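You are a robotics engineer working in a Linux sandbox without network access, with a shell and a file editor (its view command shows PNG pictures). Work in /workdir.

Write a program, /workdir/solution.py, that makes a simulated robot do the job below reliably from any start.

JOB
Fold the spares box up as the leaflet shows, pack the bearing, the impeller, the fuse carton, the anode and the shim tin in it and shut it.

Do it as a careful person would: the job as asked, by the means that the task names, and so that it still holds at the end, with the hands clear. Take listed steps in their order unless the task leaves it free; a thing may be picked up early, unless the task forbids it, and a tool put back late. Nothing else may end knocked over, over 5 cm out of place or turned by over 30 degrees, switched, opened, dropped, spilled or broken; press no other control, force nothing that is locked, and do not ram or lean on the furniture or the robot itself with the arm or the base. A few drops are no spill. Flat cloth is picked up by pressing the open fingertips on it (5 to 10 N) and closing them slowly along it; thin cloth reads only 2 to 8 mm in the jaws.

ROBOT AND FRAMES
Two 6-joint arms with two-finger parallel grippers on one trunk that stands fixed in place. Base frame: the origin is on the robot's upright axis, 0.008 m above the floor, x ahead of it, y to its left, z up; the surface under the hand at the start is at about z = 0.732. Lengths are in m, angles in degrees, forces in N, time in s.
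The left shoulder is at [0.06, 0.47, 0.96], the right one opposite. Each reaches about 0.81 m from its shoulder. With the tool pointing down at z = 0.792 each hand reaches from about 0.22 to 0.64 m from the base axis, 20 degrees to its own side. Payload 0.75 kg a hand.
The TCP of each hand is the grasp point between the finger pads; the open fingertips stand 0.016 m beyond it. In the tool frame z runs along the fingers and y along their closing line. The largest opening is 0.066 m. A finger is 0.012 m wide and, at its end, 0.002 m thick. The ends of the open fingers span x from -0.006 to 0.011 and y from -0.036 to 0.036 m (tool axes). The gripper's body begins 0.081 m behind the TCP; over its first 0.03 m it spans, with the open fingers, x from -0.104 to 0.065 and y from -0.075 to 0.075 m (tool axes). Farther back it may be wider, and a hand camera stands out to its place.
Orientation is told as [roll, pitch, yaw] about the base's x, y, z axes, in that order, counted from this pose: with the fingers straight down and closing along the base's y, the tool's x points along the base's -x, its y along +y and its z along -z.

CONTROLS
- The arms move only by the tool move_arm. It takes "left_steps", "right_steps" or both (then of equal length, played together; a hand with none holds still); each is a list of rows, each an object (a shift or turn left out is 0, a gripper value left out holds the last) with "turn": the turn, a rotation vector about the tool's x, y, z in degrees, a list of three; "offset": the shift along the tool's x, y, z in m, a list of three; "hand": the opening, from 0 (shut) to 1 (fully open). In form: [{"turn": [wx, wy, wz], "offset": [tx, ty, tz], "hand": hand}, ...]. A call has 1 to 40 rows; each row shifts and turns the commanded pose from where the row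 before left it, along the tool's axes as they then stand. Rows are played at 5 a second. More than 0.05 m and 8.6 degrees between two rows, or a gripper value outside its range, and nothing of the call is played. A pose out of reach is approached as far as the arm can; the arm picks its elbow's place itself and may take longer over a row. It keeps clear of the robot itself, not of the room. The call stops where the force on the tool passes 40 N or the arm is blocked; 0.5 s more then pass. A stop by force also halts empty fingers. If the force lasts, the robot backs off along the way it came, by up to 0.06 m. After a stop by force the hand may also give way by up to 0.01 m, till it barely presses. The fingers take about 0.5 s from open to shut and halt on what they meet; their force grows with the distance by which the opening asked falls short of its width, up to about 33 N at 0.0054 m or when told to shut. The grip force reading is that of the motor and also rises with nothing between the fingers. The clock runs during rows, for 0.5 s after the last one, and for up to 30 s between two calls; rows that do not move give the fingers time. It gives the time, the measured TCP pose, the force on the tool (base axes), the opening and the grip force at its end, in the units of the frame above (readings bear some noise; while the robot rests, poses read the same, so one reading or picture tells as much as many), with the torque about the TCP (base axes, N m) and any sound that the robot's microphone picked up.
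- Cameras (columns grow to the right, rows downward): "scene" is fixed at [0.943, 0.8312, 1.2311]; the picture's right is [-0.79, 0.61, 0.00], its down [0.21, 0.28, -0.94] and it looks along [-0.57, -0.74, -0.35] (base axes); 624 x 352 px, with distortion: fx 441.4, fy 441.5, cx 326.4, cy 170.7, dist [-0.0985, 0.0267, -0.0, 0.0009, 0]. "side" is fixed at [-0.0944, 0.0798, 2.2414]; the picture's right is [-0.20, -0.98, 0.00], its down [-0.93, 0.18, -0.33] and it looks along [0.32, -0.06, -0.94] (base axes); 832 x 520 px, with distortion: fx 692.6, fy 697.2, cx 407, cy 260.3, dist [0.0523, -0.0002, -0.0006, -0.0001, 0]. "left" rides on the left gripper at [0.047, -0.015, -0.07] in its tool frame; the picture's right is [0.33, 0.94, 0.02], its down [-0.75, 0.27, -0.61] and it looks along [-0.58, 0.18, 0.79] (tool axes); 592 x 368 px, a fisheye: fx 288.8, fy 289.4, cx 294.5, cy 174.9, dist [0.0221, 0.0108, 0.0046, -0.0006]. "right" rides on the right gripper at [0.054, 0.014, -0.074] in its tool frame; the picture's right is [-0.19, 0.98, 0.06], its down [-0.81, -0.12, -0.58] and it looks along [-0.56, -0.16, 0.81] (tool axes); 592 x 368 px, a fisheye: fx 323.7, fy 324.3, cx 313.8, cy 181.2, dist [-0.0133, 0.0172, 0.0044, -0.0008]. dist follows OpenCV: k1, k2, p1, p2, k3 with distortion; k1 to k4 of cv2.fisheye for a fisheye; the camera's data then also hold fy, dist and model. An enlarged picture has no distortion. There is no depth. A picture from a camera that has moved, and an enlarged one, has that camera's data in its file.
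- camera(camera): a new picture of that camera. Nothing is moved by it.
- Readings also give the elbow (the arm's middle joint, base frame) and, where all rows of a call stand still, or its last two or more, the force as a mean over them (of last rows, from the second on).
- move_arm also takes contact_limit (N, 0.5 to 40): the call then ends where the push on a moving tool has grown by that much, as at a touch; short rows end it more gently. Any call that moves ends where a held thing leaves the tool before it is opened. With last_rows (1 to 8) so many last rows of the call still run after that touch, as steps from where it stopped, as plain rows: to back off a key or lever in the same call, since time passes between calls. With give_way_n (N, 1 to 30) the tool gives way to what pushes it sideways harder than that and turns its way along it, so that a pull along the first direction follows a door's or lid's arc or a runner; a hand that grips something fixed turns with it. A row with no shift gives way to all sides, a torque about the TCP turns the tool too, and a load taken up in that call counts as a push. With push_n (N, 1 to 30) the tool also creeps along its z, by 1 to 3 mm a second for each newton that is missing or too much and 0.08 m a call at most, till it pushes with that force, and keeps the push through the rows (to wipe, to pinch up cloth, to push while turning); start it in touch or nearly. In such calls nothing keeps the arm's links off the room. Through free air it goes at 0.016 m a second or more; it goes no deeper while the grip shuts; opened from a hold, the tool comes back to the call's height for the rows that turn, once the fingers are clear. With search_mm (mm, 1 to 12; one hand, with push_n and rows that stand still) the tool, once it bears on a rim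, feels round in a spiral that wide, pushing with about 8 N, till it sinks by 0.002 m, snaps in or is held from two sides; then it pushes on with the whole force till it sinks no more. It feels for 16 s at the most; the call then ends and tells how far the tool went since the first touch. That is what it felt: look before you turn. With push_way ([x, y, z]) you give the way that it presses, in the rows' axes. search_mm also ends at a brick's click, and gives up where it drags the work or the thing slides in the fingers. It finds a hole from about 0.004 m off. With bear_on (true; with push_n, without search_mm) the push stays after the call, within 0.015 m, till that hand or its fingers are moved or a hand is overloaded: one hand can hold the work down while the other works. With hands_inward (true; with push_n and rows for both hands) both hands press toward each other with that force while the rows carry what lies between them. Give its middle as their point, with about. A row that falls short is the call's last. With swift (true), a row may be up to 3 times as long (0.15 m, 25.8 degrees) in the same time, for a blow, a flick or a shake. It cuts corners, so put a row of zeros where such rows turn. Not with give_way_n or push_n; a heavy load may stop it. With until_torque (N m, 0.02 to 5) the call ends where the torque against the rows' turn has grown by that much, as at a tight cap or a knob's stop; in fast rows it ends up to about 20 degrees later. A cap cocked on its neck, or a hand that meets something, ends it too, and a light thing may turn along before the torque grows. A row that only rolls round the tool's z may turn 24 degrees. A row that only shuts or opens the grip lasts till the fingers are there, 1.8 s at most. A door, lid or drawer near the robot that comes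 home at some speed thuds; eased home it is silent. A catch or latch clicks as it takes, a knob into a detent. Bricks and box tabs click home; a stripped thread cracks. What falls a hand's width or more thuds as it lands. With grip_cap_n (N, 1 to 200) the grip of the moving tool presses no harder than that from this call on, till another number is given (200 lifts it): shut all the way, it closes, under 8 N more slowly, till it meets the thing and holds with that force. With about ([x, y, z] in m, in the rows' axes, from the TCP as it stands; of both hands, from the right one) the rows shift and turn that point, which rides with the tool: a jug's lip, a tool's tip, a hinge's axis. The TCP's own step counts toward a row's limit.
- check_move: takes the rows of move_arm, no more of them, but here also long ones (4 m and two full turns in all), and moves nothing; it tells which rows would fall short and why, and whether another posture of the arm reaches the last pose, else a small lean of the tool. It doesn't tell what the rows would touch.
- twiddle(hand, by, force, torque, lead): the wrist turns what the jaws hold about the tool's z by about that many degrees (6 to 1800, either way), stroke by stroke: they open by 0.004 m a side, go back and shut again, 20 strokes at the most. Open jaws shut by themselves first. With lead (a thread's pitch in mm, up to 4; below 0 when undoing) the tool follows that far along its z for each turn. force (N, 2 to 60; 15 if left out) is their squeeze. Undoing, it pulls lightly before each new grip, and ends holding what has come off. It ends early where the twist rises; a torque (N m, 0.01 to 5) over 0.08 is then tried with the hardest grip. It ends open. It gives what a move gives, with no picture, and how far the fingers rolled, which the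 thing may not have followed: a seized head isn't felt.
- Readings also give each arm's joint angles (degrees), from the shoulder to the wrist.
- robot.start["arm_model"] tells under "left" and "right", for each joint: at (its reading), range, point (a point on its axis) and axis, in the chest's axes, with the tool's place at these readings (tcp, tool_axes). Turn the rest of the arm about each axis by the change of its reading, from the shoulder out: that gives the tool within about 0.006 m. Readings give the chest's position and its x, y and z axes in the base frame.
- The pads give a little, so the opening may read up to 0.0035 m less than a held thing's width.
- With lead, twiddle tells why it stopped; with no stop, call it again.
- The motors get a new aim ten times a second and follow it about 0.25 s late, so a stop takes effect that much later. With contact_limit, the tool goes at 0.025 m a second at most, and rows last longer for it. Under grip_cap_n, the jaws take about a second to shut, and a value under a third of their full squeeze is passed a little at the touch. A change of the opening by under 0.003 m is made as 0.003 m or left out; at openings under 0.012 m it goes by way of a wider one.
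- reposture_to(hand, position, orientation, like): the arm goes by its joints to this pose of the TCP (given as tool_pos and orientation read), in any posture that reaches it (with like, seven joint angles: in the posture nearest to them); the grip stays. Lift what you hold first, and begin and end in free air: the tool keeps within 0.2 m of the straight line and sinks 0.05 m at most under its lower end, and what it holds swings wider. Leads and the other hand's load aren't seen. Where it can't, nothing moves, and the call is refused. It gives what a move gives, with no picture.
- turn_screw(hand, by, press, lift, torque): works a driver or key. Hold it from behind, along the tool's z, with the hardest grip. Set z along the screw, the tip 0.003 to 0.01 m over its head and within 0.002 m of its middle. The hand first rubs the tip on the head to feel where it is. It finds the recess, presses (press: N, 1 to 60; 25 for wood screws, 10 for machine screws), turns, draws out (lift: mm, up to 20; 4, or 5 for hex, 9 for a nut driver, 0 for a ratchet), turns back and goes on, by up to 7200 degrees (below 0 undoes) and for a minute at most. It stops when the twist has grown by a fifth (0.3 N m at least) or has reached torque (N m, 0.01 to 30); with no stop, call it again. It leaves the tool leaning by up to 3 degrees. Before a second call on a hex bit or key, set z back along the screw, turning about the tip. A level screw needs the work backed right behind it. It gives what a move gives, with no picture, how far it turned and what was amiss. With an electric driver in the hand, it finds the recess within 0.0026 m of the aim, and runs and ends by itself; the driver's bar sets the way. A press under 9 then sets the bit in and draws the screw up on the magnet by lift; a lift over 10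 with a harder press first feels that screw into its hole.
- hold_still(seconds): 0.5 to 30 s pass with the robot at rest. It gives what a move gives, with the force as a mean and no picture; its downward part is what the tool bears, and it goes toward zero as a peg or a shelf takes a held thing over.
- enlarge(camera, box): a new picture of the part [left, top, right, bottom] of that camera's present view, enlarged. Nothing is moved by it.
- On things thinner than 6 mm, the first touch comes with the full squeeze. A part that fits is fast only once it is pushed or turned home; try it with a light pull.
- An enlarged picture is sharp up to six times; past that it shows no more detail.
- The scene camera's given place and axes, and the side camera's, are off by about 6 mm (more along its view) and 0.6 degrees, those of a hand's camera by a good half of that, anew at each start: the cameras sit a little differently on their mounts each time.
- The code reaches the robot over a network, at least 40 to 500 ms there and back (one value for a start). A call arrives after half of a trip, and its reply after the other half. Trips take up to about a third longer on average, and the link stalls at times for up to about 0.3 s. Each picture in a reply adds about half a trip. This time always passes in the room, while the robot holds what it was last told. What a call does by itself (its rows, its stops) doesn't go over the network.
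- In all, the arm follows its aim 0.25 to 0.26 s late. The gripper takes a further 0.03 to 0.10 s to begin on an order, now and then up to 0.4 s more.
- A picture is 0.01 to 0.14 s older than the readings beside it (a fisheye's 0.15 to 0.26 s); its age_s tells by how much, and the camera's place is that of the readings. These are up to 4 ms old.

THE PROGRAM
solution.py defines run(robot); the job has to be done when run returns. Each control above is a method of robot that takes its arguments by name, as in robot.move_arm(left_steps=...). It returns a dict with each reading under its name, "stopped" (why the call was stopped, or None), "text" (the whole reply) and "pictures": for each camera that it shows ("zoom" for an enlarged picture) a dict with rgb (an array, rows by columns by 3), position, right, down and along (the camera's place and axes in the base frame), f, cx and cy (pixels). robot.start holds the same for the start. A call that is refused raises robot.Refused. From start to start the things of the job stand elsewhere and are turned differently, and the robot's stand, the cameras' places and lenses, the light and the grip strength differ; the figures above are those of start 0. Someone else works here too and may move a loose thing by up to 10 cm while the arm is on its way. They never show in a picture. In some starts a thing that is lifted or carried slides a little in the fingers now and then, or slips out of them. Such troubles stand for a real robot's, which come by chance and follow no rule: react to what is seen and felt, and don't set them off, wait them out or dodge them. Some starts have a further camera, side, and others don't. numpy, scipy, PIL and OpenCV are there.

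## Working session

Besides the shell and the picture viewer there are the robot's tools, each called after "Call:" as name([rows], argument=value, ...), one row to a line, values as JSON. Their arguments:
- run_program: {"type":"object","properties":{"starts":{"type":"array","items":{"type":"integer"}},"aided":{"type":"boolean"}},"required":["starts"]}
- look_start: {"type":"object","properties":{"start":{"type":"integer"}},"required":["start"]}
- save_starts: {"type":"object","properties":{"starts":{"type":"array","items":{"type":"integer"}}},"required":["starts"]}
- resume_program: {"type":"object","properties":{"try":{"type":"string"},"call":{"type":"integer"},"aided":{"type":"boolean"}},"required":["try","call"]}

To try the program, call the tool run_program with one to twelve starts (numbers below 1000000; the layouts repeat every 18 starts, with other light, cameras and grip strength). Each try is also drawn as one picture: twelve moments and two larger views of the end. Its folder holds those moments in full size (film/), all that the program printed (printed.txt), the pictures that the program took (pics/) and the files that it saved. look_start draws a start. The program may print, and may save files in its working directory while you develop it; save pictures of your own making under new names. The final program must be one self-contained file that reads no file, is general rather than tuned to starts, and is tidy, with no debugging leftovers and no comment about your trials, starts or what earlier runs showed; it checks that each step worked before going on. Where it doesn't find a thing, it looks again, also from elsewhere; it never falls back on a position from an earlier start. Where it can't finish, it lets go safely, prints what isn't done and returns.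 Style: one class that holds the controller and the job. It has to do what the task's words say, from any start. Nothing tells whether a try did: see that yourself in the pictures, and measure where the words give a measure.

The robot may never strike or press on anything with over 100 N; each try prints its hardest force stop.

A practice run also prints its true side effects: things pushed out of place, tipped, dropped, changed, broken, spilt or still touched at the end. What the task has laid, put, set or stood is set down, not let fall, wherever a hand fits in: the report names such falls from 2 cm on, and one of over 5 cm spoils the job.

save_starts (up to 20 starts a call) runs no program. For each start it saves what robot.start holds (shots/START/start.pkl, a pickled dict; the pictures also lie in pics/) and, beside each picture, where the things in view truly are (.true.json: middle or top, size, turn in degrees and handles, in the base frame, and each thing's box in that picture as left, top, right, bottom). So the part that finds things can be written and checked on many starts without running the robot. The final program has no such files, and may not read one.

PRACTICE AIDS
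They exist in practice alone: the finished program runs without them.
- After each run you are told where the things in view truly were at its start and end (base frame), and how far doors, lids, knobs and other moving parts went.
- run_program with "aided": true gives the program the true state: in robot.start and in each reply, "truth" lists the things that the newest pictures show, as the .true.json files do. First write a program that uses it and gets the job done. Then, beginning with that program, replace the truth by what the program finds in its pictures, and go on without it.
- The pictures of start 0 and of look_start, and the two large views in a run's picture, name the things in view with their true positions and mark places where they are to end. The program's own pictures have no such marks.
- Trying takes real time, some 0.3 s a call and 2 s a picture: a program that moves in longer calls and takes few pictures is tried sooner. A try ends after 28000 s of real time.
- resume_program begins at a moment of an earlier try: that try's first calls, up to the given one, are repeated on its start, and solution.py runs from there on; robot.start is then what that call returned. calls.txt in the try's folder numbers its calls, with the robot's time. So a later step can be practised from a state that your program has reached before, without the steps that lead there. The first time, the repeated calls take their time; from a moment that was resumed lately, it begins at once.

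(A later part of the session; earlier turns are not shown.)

View /tmp/m.png

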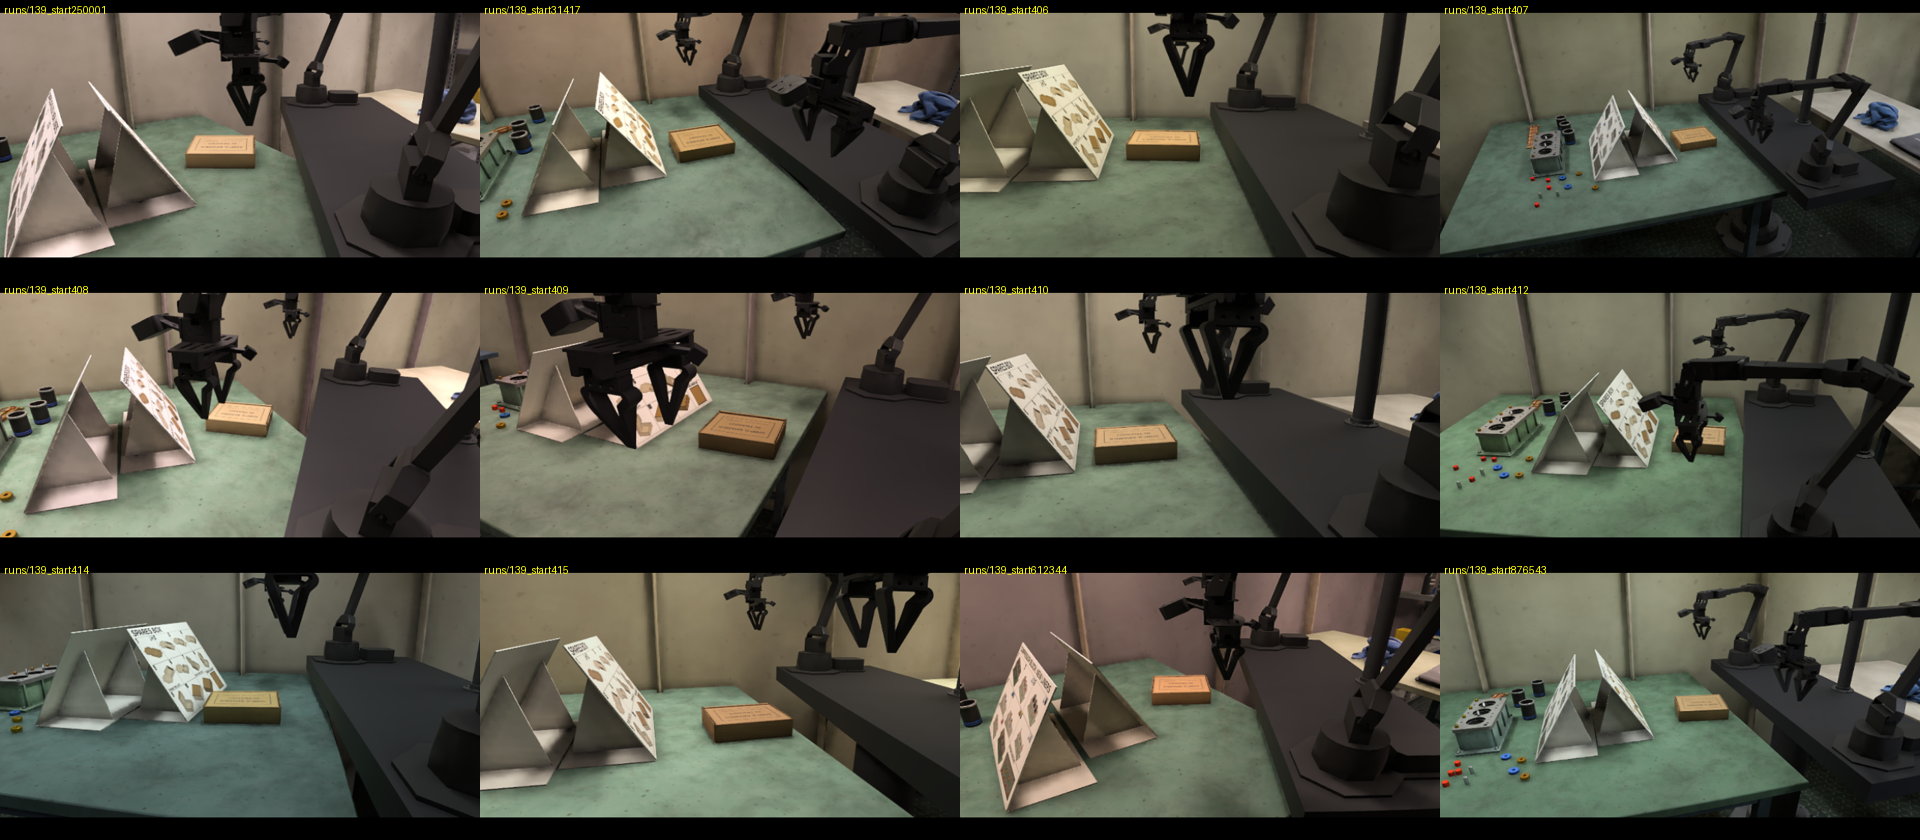

